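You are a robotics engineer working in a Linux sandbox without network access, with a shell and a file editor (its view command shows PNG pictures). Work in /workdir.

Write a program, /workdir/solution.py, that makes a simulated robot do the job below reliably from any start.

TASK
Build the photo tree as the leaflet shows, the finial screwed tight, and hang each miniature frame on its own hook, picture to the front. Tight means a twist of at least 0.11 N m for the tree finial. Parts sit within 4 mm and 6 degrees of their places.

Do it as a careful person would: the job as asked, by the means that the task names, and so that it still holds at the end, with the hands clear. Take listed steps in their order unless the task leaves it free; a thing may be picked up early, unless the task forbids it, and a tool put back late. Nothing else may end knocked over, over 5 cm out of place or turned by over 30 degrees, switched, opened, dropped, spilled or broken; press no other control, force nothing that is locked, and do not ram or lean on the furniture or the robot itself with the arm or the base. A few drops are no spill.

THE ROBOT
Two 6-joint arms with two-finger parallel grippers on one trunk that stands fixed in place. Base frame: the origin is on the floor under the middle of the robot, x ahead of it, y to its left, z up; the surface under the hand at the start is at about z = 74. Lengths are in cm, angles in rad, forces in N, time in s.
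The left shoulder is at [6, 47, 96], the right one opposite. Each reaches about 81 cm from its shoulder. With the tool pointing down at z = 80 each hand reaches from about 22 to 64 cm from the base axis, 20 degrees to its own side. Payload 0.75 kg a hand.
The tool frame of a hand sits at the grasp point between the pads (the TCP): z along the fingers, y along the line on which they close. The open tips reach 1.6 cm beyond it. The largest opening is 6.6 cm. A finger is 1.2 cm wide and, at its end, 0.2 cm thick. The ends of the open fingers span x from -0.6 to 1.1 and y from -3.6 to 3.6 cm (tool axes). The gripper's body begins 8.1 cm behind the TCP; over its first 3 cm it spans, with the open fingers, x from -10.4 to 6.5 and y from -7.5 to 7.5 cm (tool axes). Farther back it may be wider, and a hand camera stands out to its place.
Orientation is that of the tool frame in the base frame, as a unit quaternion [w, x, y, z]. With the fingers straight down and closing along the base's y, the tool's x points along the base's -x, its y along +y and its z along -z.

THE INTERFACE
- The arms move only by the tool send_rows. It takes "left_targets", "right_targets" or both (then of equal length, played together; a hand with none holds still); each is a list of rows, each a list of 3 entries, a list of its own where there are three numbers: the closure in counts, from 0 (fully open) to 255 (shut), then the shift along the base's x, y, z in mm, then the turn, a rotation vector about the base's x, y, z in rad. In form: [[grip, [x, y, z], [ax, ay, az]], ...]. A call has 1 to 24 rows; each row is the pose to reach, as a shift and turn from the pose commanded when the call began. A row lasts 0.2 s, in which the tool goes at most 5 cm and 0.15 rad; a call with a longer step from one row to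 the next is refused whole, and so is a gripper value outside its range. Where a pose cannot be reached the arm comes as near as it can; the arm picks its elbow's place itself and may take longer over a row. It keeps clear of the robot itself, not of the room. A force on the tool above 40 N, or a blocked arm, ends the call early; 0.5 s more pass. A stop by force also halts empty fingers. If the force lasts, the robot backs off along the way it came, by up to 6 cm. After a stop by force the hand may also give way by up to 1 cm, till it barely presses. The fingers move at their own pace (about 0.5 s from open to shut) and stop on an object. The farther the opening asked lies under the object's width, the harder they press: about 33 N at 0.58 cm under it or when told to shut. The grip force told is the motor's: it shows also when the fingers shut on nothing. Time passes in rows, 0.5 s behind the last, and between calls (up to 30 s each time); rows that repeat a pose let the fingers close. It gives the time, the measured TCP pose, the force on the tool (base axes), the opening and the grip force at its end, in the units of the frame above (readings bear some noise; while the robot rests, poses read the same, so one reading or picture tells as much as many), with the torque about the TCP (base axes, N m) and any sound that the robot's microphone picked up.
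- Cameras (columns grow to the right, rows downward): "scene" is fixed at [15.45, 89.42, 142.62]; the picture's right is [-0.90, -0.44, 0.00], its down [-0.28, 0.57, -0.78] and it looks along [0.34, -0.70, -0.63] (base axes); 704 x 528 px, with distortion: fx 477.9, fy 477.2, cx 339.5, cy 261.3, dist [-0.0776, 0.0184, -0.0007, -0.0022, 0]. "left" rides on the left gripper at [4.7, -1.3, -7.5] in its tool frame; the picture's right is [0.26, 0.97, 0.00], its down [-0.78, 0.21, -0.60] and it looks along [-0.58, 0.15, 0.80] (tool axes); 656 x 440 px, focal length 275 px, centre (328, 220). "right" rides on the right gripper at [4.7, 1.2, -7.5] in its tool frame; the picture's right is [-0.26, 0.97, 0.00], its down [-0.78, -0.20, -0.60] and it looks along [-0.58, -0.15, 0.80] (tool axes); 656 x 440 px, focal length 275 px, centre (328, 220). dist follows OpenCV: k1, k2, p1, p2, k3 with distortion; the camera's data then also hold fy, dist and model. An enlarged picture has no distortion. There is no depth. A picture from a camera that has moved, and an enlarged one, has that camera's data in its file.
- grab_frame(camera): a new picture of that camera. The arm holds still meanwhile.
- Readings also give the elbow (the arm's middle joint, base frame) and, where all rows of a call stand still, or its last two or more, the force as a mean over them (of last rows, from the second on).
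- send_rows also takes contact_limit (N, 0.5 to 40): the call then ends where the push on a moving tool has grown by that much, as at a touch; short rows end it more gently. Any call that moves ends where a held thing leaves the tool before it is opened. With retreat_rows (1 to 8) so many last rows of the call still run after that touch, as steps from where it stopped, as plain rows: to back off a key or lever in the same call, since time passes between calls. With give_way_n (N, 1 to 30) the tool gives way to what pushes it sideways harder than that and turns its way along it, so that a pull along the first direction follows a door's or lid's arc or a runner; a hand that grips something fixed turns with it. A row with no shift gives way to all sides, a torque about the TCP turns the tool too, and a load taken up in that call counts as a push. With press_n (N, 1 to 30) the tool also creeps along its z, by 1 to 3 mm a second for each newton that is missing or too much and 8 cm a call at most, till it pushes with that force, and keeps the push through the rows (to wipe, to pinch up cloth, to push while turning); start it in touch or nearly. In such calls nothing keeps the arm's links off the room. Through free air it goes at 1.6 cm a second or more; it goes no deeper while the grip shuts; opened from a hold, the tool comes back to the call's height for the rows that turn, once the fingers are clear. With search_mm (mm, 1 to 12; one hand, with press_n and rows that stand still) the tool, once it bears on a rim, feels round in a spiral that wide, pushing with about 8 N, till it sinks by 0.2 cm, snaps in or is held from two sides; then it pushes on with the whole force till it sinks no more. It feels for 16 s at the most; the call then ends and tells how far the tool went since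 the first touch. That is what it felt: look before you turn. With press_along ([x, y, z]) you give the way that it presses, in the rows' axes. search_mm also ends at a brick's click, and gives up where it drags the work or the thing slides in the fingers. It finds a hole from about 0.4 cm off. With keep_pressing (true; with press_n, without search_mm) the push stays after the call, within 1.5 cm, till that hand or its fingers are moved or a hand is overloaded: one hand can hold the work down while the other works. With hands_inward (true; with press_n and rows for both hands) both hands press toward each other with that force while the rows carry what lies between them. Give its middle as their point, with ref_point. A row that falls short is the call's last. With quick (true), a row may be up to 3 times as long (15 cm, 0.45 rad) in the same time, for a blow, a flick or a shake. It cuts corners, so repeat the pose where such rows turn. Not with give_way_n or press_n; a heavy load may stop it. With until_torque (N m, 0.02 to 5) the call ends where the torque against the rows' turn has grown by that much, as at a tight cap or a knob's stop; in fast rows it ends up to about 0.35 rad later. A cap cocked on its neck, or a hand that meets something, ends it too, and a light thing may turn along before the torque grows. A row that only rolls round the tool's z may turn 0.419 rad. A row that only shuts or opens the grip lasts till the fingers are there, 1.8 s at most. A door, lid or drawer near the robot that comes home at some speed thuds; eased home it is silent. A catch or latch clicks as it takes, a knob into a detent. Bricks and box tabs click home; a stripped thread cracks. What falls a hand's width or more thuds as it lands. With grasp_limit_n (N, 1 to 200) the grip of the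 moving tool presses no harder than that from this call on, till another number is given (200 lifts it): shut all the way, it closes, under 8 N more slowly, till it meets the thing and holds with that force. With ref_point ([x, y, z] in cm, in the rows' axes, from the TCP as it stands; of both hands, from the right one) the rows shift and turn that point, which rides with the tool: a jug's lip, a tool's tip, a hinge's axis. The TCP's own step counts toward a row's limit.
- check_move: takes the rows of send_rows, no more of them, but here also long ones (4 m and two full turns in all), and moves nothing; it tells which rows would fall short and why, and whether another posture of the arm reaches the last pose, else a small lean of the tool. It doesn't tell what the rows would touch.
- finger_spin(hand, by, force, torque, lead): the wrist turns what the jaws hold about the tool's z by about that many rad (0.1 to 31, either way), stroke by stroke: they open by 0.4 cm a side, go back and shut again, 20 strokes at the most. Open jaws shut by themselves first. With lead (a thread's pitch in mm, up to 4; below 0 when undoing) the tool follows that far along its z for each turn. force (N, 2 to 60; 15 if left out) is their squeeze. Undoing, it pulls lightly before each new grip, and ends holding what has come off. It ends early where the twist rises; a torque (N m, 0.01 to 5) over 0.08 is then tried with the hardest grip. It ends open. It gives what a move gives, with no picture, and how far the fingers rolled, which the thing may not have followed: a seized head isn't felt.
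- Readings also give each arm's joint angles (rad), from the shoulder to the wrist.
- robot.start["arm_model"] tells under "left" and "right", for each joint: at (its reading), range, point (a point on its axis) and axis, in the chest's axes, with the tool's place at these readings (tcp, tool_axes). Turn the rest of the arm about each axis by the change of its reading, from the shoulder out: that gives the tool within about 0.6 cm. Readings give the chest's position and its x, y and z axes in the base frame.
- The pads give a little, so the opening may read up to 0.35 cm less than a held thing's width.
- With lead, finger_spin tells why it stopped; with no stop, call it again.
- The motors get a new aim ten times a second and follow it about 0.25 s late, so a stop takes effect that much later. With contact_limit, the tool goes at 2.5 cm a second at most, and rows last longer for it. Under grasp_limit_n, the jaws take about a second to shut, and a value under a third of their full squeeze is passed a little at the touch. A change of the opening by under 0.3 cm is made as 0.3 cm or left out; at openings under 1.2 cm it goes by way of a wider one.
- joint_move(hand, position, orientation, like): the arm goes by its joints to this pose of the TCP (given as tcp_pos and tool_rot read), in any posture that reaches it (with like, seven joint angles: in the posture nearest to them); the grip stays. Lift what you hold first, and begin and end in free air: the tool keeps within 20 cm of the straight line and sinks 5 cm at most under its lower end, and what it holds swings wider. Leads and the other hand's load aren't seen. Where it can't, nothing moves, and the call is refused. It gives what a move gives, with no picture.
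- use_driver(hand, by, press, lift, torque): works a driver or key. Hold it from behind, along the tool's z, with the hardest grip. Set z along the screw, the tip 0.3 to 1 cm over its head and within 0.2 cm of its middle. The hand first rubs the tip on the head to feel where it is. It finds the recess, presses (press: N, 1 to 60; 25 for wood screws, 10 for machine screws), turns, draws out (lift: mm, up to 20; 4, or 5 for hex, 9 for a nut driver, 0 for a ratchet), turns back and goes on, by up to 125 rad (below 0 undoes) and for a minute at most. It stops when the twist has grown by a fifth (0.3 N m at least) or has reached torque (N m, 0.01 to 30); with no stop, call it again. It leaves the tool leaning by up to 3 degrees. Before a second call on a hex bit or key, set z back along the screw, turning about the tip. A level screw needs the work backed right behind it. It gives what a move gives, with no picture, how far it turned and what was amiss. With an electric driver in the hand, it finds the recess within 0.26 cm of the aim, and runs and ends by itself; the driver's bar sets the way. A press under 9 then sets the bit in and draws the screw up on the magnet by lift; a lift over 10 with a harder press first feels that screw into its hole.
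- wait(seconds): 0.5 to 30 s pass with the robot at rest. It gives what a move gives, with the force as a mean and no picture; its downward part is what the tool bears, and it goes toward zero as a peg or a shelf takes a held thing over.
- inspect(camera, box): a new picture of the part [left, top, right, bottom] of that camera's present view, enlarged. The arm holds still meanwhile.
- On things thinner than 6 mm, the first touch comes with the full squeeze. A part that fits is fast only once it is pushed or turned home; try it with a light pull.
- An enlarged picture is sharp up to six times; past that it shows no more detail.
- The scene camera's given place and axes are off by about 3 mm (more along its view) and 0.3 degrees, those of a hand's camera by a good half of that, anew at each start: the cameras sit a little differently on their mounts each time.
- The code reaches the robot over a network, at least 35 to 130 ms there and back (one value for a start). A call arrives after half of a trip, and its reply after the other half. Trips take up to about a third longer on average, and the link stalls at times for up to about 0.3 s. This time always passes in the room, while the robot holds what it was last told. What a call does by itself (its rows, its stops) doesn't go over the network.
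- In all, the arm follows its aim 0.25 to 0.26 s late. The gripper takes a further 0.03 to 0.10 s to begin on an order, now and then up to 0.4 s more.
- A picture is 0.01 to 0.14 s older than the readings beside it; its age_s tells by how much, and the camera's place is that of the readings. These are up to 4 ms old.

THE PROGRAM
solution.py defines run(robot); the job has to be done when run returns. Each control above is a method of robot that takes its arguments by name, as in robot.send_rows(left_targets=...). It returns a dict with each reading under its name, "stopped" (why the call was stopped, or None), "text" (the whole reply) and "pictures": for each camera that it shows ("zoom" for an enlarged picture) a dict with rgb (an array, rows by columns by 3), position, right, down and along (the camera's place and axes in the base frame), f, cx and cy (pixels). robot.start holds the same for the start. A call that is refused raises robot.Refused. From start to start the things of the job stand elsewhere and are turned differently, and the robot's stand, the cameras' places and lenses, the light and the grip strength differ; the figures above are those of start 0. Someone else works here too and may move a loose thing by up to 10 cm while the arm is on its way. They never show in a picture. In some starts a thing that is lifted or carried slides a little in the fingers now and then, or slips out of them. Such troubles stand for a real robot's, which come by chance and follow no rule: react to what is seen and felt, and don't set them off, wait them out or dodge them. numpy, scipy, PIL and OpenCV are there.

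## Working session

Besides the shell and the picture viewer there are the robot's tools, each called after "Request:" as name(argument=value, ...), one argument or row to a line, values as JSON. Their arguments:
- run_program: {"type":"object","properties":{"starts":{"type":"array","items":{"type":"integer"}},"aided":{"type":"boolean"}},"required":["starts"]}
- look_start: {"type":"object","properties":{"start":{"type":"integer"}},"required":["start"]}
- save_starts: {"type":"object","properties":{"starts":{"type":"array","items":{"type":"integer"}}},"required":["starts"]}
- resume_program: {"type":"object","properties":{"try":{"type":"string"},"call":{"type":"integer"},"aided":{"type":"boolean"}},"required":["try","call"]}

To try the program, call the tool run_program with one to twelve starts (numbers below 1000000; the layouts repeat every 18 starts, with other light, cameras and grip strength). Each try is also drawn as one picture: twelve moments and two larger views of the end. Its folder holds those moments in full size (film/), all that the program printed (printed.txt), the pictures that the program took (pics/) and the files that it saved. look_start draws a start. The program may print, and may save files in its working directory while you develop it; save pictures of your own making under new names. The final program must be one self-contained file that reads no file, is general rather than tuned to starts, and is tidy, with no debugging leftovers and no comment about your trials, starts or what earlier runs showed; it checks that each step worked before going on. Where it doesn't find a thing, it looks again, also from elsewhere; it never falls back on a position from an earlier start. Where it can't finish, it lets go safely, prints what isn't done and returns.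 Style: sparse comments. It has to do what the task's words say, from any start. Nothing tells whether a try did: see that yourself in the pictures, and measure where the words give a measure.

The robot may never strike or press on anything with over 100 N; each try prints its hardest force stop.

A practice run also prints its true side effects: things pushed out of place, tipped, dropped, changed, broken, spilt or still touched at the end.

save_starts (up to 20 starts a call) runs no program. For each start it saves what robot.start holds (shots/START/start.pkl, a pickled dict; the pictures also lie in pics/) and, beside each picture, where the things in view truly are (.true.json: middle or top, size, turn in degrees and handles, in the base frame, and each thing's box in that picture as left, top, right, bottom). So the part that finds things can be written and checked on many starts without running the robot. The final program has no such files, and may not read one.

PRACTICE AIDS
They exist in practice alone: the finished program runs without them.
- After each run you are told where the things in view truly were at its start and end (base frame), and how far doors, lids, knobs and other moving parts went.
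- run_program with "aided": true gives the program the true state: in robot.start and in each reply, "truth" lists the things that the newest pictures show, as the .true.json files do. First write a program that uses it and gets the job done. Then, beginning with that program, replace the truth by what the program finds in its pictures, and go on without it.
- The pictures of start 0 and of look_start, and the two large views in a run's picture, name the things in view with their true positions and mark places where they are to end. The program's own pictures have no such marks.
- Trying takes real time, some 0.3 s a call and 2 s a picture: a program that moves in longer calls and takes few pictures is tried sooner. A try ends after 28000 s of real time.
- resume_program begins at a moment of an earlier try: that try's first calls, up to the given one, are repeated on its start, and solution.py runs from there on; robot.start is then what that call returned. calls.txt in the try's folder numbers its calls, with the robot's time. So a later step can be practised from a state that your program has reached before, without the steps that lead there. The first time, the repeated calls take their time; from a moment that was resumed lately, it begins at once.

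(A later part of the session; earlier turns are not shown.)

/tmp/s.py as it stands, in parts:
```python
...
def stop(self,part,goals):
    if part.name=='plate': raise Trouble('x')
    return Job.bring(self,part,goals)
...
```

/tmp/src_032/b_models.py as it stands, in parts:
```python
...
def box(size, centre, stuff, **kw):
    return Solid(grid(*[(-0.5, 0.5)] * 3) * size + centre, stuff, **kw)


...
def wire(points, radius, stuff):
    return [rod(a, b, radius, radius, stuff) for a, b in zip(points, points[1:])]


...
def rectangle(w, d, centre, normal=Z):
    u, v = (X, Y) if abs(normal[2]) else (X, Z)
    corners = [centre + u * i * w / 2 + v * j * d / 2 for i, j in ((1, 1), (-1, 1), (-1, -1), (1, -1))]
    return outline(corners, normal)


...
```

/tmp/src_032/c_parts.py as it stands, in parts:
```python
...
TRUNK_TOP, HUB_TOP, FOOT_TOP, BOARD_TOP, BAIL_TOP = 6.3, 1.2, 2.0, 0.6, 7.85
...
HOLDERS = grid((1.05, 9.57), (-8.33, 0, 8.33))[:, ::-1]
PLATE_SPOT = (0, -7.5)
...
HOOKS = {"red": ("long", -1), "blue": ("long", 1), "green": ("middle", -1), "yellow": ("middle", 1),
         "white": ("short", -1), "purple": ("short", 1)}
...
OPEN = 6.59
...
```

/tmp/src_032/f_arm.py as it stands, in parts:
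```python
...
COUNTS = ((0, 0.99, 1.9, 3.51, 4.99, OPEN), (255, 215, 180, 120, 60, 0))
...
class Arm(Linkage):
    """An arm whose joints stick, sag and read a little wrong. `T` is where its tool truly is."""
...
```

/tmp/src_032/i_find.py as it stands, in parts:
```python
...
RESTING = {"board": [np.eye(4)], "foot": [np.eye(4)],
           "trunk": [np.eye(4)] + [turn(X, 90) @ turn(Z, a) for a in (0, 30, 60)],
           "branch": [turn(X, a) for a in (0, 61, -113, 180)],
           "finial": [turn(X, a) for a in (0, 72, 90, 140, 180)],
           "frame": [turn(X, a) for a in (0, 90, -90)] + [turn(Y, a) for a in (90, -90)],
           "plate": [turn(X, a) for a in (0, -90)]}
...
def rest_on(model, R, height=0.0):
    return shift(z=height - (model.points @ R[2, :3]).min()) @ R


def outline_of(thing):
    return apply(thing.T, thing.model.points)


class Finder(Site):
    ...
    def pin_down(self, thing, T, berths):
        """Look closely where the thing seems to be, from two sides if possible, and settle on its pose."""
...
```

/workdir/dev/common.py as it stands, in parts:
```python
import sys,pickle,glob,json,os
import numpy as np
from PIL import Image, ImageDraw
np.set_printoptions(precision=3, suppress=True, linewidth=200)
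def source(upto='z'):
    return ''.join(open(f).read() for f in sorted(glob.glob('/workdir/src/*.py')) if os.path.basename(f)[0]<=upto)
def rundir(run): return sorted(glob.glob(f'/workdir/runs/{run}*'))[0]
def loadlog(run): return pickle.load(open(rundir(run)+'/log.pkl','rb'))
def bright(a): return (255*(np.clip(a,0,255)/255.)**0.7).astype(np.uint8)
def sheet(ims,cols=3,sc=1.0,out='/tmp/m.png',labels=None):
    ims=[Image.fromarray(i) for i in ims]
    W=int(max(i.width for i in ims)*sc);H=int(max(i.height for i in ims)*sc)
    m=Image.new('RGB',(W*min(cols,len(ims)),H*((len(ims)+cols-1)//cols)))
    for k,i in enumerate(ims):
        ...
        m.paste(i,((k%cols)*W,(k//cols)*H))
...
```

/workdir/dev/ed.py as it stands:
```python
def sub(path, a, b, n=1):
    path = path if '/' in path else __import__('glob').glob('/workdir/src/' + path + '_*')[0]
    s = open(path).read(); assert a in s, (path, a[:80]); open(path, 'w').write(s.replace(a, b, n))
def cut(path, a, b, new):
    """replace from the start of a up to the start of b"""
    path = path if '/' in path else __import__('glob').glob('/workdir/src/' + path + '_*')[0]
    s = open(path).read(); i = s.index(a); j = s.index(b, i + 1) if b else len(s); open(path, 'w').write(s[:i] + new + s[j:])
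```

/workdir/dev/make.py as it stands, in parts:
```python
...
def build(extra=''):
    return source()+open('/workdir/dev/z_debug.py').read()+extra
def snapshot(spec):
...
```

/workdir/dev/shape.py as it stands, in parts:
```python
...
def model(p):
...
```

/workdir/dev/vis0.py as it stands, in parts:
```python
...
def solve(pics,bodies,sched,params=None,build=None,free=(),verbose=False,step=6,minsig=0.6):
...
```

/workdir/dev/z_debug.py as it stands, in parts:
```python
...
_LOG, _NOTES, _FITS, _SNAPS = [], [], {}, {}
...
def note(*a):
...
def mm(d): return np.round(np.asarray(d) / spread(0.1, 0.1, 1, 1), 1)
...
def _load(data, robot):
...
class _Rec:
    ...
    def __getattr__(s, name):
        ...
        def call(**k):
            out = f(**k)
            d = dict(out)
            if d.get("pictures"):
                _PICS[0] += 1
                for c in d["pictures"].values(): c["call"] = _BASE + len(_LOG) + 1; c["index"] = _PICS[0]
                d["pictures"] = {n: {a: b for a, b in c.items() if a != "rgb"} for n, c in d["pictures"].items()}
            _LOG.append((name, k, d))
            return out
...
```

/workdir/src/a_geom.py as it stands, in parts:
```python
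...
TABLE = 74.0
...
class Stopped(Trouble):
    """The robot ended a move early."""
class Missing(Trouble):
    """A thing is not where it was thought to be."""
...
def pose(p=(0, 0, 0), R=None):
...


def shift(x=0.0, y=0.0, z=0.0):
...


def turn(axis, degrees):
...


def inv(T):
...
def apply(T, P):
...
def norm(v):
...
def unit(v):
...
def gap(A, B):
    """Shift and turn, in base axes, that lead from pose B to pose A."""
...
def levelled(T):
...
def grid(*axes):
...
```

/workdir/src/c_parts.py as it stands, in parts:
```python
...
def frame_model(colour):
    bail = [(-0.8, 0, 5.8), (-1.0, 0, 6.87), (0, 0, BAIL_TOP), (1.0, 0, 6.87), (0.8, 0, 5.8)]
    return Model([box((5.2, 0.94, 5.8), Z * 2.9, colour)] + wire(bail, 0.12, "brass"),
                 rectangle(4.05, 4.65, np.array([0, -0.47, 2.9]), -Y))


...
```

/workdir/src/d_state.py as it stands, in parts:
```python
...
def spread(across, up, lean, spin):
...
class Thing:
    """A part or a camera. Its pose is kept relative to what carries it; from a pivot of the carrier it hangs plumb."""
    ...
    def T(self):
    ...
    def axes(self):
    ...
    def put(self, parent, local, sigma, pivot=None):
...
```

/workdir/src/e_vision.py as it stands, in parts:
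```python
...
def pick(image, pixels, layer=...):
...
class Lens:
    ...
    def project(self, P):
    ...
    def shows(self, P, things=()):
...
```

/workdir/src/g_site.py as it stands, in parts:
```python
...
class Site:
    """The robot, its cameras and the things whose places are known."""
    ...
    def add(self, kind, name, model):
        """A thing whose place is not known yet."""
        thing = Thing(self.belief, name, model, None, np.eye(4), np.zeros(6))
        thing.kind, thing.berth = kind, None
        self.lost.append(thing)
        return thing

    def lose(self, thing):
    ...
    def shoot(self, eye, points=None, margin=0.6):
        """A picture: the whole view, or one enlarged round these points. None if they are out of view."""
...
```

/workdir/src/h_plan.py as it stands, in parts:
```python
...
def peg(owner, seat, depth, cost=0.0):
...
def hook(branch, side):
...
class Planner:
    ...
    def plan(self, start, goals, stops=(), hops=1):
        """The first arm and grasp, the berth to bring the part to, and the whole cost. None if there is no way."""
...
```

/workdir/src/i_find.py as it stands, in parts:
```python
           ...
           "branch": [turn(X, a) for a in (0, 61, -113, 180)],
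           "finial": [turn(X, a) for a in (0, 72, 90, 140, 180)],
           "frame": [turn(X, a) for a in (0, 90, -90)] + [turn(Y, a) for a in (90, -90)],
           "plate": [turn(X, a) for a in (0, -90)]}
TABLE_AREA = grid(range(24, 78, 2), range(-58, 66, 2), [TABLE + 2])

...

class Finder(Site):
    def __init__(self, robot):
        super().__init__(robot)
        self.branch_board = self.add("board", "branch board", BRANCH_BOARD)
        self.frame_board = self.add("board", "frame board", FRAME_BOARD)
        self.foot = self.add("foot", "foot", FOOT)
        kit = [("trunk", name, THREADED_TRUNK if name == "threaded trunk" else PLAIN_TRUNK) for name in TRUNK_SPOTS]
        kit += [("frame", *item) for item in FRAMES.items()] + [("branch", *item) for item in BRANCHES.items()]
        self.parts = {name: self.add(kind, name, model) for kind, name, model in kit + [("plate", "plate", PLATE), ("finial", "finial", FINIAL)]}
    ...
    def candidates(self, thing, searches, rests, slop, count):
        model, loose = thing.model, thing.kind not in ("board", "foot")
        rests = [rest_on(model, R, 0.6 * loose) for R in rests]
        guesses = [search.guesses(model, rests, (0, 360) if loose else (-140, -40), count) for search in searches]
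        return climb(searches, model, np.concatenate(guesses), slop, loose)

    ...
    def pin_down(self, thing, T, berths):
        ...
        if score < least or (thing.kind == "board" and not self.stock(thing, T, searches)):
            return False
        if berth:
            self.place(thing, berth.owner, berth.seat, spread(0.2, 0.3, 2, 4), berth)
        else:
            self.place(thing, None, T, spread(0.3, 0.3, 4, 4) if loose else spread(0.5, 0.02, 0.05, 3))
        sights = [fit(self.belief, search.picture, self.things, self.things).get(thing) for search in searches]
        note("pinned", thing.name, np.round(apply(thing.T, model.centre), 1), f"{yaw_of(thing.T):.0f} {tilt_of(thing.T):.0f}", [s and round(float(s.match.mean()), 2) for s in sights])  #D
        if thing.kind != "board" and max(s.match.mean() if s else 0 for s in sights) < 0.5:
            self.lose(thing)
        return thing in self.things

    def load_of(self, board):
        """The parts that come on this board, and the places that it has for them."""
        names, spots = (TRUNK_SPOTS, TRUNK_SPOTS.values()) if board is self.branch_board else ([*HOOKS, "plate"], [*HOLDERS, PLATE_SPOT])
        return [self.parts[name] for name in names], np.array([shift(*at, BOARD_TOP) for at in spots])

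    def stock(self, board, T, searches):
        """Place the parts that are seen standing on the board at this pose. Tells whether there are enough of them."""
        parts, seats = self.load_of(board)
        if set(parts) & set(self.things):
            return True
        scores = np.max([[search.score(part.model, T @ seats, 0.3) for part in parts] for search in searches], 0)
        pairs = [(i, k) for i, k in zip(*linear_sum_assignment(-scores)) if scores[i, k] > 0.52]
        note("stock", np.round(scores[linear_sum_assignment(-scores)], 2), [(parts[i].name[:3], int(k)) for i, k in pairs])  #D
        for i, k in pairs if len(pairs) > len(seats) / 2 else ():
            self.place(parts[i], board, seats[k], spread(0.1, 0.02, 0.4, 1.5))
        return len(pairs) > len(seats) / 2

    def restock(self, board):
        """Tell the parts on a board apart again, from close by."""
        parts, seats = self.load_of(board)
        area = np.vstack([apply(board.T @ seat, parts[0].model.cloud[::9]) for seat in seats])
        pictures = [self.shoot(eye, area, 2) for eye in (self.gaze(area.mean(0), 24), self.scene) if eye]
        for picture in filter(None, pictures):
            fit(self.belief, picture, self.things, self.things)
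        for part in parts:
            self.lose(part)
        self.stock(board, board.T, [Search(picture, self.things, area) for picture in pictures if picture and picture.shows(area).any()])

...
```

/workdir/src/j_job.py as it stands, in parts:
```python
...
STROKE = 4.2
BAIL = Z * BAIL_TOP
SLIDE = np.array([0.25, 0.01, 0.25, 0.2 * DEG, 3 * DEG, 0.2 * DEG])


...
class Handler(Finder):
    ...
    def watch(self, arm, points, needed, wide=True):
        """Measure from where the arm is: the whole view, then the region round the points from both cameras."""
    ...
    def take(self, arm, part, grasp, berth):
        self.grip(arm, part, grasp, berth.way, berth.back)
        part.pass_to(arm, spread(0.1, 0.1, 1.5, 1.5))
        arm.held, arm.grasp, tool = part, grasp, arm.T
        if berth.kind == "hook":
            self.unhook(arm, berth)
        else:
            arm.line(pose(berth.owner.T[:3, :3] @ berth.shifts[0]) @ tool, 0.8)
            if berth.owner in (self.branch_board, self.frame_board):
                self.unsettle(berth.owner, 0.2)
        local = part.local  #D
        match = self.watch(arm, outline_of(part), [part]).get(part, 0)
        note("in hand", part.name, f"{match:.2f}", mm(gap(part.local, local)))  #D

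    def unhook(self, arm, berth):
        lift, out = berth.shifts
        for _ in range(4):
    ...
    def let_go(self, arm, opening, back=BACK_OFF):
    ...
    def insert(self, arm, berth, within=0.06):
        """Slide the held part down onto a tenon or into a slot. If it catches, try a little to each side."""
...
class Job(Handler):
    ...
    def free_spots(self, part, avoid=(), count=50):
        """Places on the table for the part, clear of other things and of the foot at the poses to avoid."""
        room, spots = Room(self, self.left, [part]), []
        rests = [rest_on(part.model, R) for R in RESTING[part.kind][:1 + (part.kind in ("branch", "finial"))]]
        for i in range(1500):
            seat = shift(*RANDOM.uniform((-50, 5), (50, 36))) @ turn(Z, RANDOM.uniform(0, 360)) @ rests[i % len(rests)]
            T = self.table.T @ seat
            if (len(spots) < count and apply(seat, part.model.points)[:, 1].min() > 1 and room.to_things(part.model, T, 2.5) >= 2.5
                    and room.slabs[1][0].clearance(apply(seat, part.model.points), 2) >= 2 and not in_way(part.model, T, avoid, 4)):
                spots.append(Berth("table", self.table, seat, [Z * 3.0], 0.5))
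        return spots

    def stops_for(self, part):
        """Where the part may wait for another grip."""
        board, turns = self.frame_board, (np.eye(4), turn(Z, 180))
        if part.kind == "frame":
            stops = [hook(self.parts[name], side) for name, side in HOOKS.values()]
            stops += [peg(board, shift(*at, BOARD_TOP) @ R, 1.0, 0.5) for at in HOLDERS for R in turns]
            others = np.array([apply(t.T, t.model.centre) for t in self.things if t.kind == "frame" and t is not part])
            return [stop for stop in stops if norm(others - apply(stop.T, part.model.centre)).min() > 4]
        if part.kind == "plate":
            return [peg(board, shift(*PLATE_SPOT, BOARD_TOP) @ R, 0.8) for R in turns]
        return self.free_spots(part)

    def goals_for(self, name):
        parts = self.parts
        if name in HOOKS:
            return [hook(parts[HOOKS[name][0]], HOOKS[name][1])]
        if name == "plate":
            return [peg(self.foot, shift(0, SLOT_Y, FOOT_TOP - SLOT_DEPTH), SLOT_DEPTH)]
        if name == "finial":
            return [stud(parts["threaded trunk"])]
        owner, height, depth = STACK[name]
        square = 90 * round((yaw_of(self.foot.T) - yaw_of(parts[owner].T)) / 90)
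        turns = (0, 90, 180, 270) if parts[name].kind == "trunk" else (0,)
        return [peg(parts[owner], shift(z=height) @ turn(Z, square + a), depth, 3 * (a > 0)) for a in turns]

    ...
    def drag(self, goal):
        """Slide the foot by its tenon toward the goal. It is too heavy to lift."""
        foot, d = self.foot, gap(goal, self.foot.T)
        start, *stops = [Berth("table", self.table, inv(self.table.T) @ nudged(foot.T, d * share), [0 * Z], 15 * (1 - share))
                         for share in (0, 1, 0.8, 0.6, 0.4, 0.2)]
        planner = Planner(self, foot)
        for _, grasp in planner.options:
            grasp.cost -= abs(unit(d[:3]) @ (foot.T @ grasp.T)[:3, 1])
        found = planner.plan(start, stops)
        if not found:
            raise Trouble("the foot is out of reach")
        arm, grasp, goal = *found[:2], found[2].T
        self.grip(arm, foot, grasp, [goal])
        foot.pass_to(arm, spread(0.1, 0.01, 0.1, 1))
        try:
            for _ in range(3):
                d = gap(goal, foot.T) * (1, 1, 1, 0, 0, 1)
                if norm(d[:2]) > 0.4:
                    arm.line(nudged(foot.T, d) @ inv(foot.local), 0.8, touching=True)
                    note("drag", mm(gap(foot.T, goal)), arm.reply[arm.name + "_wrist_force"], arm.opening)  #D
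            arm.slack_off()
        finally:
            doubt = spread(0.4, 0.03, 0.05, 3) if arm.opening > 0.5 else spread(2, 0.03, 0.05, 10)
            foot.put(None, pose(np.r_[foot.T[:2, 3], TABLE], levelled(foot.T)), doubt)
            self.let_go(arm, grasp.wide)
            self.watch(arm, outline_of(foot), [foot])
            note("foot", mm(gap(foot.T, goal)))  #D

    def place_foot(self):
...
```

View /tmp/m.png

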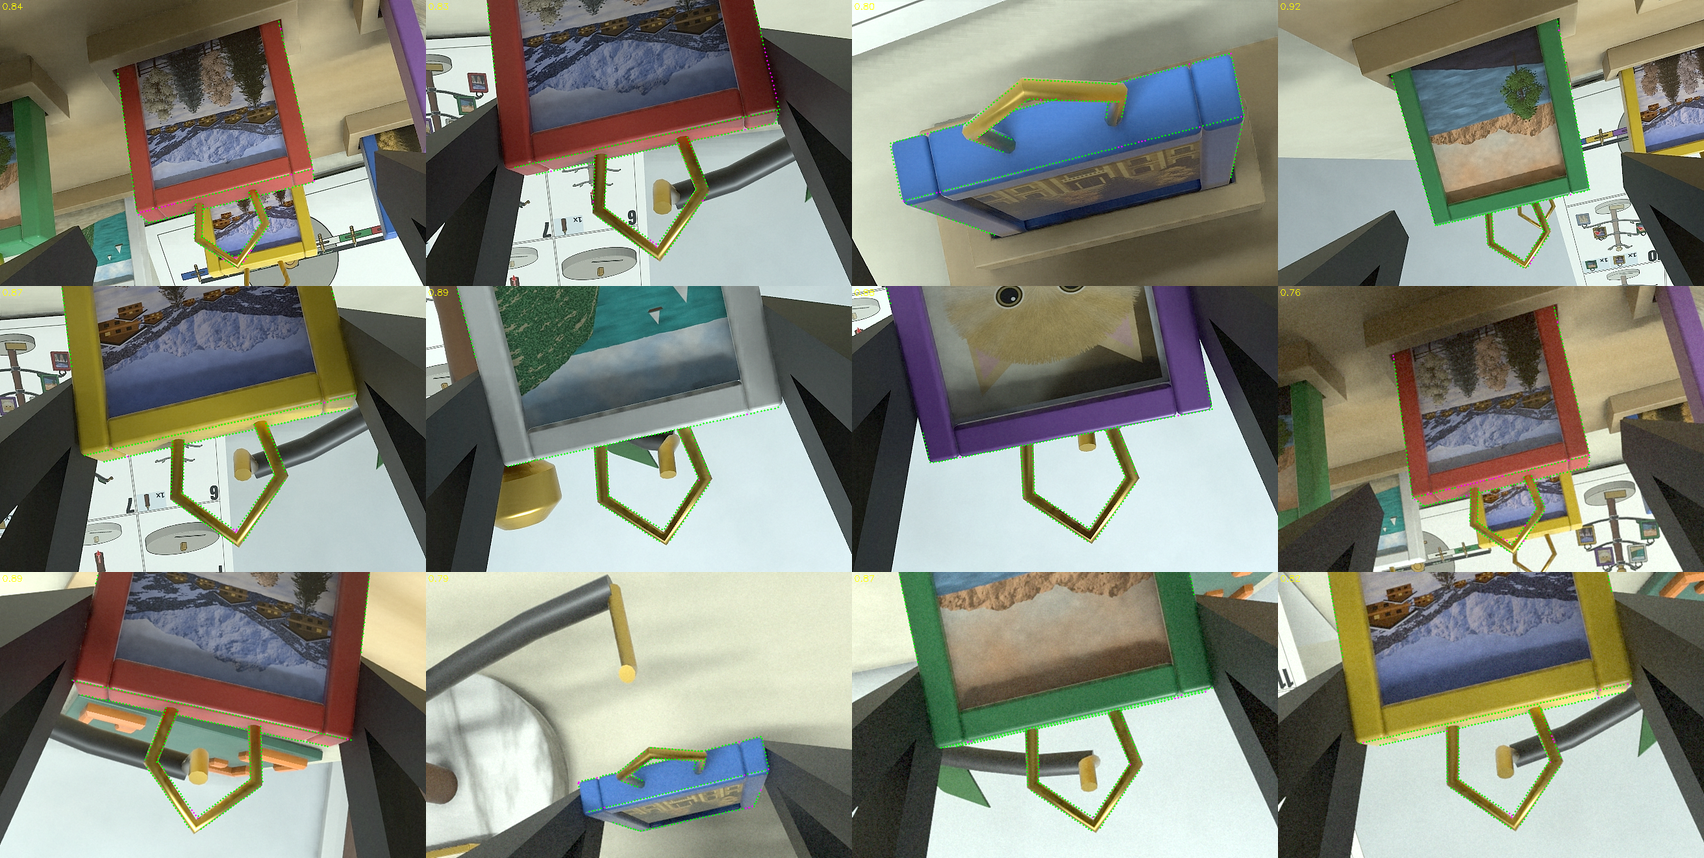

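```bash
cd /workdir && python3 - <<'E'
import sys; sys.path.insert(0,'dev')
from ed import *
sub('b' if False else 'c','box((5.2, 0.94, 5.8), Z * 2.9, colour)] + wire(bail, 0.12, "brass"),\n                 rectangle(4.05, 4.65, np.array([0, -0.47, 2.9]), -Y))','box((5.2, 0.92, 5.8), Z * 2.9, colour)] + wire(bail, 0.11, "brass"),\n                 [edge for face in (Y, -Y) for edge in rectangle(4.03, 4.65, 0.46 * face + 2.9 * Z, face)])')
sub('i','"finial": [turn(X, a) for a in (0, 72, 90, 140, 180)]','"finial": [turn(X, a) for a in (0, 90, 72, 140, 180)]')
sub('i','(0, 360) if loose else (-140, -40)','(0, 360) if loose else (-165, -15)')
sub('j','''            doubt = spread(0.4, 0.03, 0.05, 3) if arm.opening > 0.5 else spread(2, 0.03, 0.05, 10)
            foot.put(None, pose(np.r_[foot.T[:2, 3], TABLE], levelled(foot.T)), doubt)
            self.let_go(arm, grasp.wide)
            self.watch(arm, outline_of(foot), [foot])
            note("foot", mm(gap(foot.T, goal)))  #D
''','''            foot.put(None, pose(np.r_[foot.T[:2, 3], TABLE], levelled(foot.T)), np.zeros(6))
            self.let_go(arm, grasp.wide)
            self.lose(foot)
        if not self.pin_down(foot, foot.T, []):
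            raise Missing(foot)
        note("foot", mm(gap(foot.T, goal)))  #D
''')
E
grep -n "plate" runs/032_start0/notes.txt | cut -c1-120 | head -12; R=1 C=3 S=0.8 python3 dev/show.py 032_start0 $(grep "confirm plate\|in hand plate\|left plate" runs/032_start0/notes.txt | sed 's/^\[\([0-9]*\)\].*/\1/' | awk '{print $1-1, $1}' | tr '\n' ' ')
```

```text
187:[319] SNAP plate
188:[319] plan plate right goal [-1.    0.    0.    0.    0.74 -0.67] 1.5
189:[325] confirm plate 0.56 [ 0.9  0.3 -0.2]
190:[329] confirm plate 0.47 [-0.4  0.2  0. ]
191:[331] gripped plate 5.89 6.0 [ 0.3  0.3  1.1  0.1 -0.2  0. ]
192:[334] in hand plate 0.79 [-1.  -1.4 -0.9  0.2 10.1  0.2]
193:[334] SNAP plate in hand
194:[334] plan plate right goal [-1.   -0.01  0.   -0.01  0.85 -0.53] 3.2
216:[377] left plate 0.80 [ 0.5  0.5  0.  -0.1  0.1  0.3]
```

View /tmp/m.png

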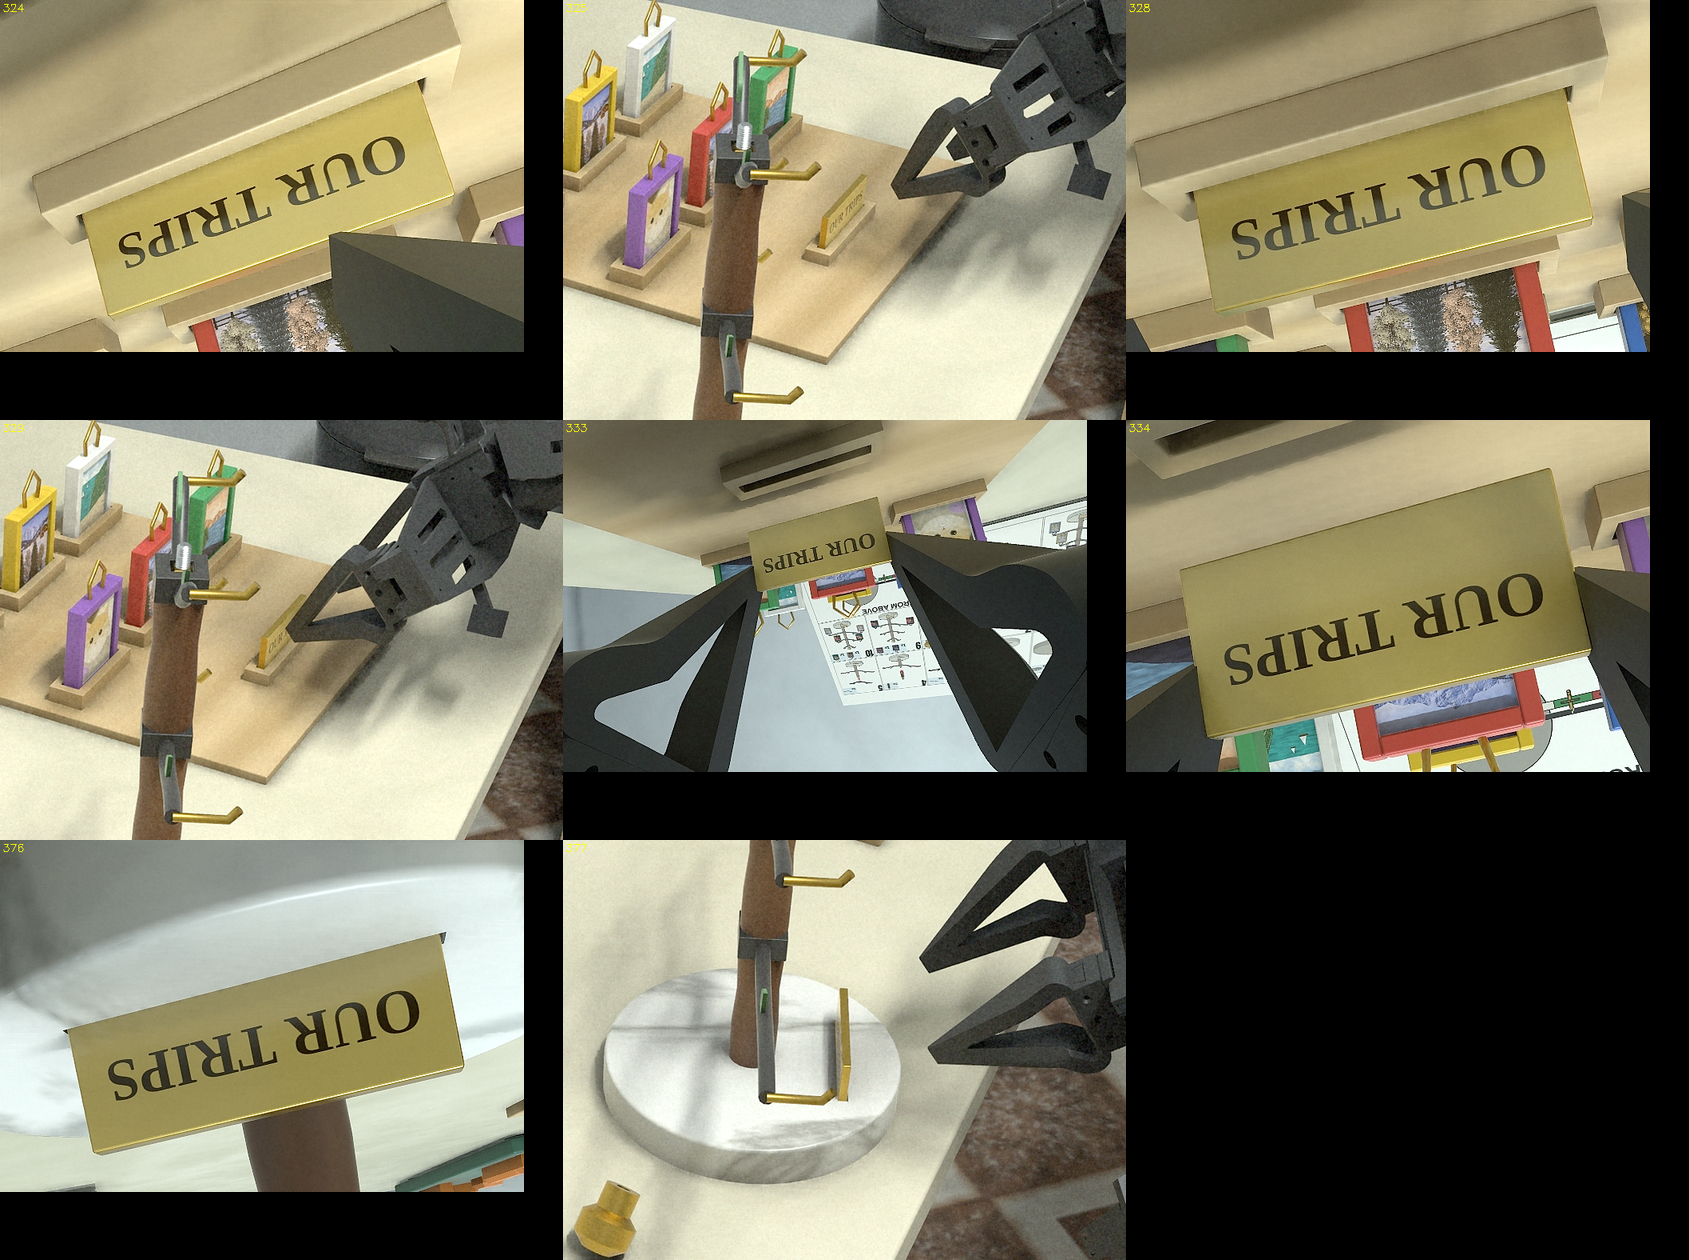

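```bash
cd /workdir && python3 - <<'E'
import sys; sys.path.insert(0,'dev')
from ed import *
sub('i','''class Finder(Site):''','''def pattern(picture, points, things):
    """How much the colour changes from point to point in this grid."""
    u, depth = picture.project(points)
    rgb = cv2.GaussianBlur(picture.rgb.astype(np.float32), (0, 0), 0.5 + 0.04 * picture.f / depth.mean())
    colour, seen = np.log(pick(rgb.transpose(2, 0, 1), u) + 4), picture.shows(points.reshape(-1, 3), things).reshape(depth.shape)
    steps = [(abs(c[:, :-2] + c[:, 2:] - 2 * c[:, 1:-1]).max(0))[s[:-2] & s[2:]] for c, s in ((colour, seen), (colour.swapaxes(1, 2), seen.T))]
    return np.concatenate(steps).mean() if seen.mean() > 0.4 else np.nan


class Finder(Site):''')
sub('i','''        if thing.kind != "board" and max(s.match.mean() if s else 0 for s in sights) < 0.5:
            self.lose(thing)
        return thing in self.things
''','''        if thing.kind != "board" and max(s.match.mean() if s else 0 for s in sights) < 0.5:
            self.lose(thing)
        elif thing.kind in ("frame", "plate") and not berth:
            thing.tumbled = True
            self.read_face(thing, searches[-1].picture)
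        return thing in self.things

    def read_face(self, part, picture):
        """A frame or the plate has the same outline either way round, but only its front is patterned."""
        eye = unit(apply(inv(part.T), picture.eye.T[:3, 3]) - part.model.centre)
        side, others, flip = np.sign(eye[1]), [t for t in self.things if t is not part], np.eye(4)
        bands = [(1.5, 2.35), (0.45, 1.3)] if part.kind == "plate" else [(1.1, 4.8)]
        grids = [np.stack(np.meshgrid(np.arange(-1.5, 1.6, 0.2), [side * 0.2], np.arange(*band, 0.2)), -1)[0] for band in bands]
        busy = [pattern(picture, apply(part.T, points), others) for points in grids]
        note("face", part.name, np.round(eye, 2), np.round(busy, 3))  #D
        if abs(eye[1]) > 0.4 and np.isfinite(busy).all():
            front = max(busy) > PATTERNED[part.kind]
            if front == (side > 0):
                flip = turn(Z, 180)
            if front and np.argmax(busy):
                flip = flip @ pose(2 * part.model.centre) @ turn(Y, 180)
        self.turn_round(part, flip)

    def turn_round(self, part, flip):
        """Give a part another of the poses that look alike. What is known of its place stays."""
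        before = part.axes()
        part.local = part.local @ flip
        F = np.eye(len(self.belief.cov))
        F[part.at, part.at] = np.linalg.solve(part.axes(), before)
        self.belief.cov = F @ self.belief.cov @ F.T
''')
sub('i','TABLE_AREA = grid(','PATTERNED = {"frame": 0.06, "plate": 0.15}\nTABLE_AREA = grid(')
sub('g','thing.kind, thing.berth = kind, None','thing.kind, thing.berth, thing.tumbled = kind, None, False')
sub('j','''        note("in hand", part.name, f"{match:.2f}", mm(gap(part.local, local)))  #D
''','''        note("in hand", part.name, f"{match:.2f}", mm(gap(part.local, local)))  #D
        if part.tumbled:
            self.read_face(part, self.shoot(arm.camera, outline_of(part)))
''')
cut('j','        board, turns = self.frame_board','    def goals_for','''        board, turns, stops = self.frame_board, (np.eye(4), turn(Z, 180)), []
        if part.kind == "frame":
            stops = [hook(self.parts[name], side) for name, side in HOOKS.values()]
            stops += [peg(board, shift(*at, BOARD_TOP) @ R, 1.0, 0.5) for at in HOLDERS for R in turns]
            others = np.array([apply(t.T, t.model.centre) for t in self.things if t.kind == "frame" and t is not part])
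            stops = [stop for stop in stops if norm(others - apply(stop.T, part.model.centre)).min() > 4]
        if part.kind == "plate":
            stops = [peg(board, shift(*PLATE_SPOT, BOARD_TOP) @ R, 0.8) for R in turns]
        return stops + (self.free_spots(part) if part.tumbled or not stops else [])

''')
sub('j','''        rests = [rest_on(part.model, R) for R in RESTING[part.kind][:1 + (part.kind in ("branch", "finial"))]]
''','''        rests = [rest_on(part.model, turn(X, tilt)) for tilt in STEADY[part.kind]]
''')
sub('j','BAIL = Z * BAIL_TOP\n','BAIL = Z * BAIL_TOP\nSTEADY = {"trunk": [0], "branch": [0, 61], "finial": [0, 90], "frame": [-90], "plate": [-90]}\n')
sub('i','"plate": [turn(X, a) for a in (0, -90)]}','"plate": [turn(X, a) for a in (0, -90)]}')
E
cat >> dev/z_debug.py <<'E'
Thing.tumbled = False
E
cat > dev/x_drop.py <<'E'

# lets parts fall on purpose, to exercise the recovery
_send0 = Arm.send
_R = np.random.default_rng()
_DROPS = {}
_CHANCE = {"trunk": 0.15, "branch": 0.15, "plate": 0.4, "finial": 0.3, "frame": 0.3}
_go0 = Site.go
def _go(self, arm, *a, **k):
    arm.moving = True
    try: return _go0(self, arm, *a, **k)
    finally: arm.moving = False
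Site.go = _go
def _send(self, aims, **how):
    p = self.held
    if p and getattr(self, "moving", 0) and len(aims) > 6 and p.name not in _DROPS:
        _DROPS[p.name] = _R.random() < _CHANCE[p.kind]
        if _DROPS[p.name]:
            k = _R.integers(2, len(aims) - 2)
            _send0(self, aims[:k])
            self.count = round(np.interp(min(self.opening + 2, OPEN), *COUNTS))
            _send0(self, aims[k:k + 2]); self.dropped = True
            note("TESTDROP", p.name, np.round(p.T[:3, 3], 1)); print("TESTDROP", p.name, np.round(p.T[:3, 3]))
            raise Stopped("test drop")
    _send0(self, aims, **how)
Arm.send = _send
E
cat > /tmp/t.py <<'E'
import sys,types; sys.path.insert(0,'/workdir/dev')
from make import *
exec(build()); _VERBOSE=True
job=_load(snapshot('032_start5:390'),types.SimpleNamespace())
p=job.parts['finial']; print(p.T)
f=job.plan(p,job.goals_for('finial'),[]); print(f and (f[0].name,f[1].T,f[2].T,f[3]))
E
python3 /tmp/t.py
```

```text
[[-0.85  0.53  0.01 41.67]
 [ 0.53  0.85 -0.   37.92]
 [-0.01  0.   -1.   77.53]
 [ 0.    0.    0.    1.  ]]
('left', array([[-0.01, -1.  ,  0.02, -0.02],
       [ 0.59, -0.02, -0.81,  0.57],
       [ 0.81,  0.  ,  0.59,  1.22],
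       [ 0.  ,  0.  ,  0.  ,  1.  ]]), array([[ 0.9 , -0.  ,  0.44, 47.47],
       [ 0.44,  0.  , -0.9 , 16.  ],
       [-0.  ,  1.  ,  0.  , 75.29],
       [ 0.  ,  0.  ,  0.  ,  1.  ]]), np.float64(35.50666518206163))
```

```bash
cd /workdir && python3 - <<'E'
import sys; sys.path.insert(0,'dev')
from ed import *
sub('/workdir/dev/z_debug.py','            out = f(**k)\n','            if len(_LOG) > 1500 or sum("nowhere" in l for l in _NOTES[-400:]) > 0: raise SystemError("enough")\n            out = f(**k)\n')
E
python3 dev/make.py dev/x_drop.py
```

```text
(no output)
```

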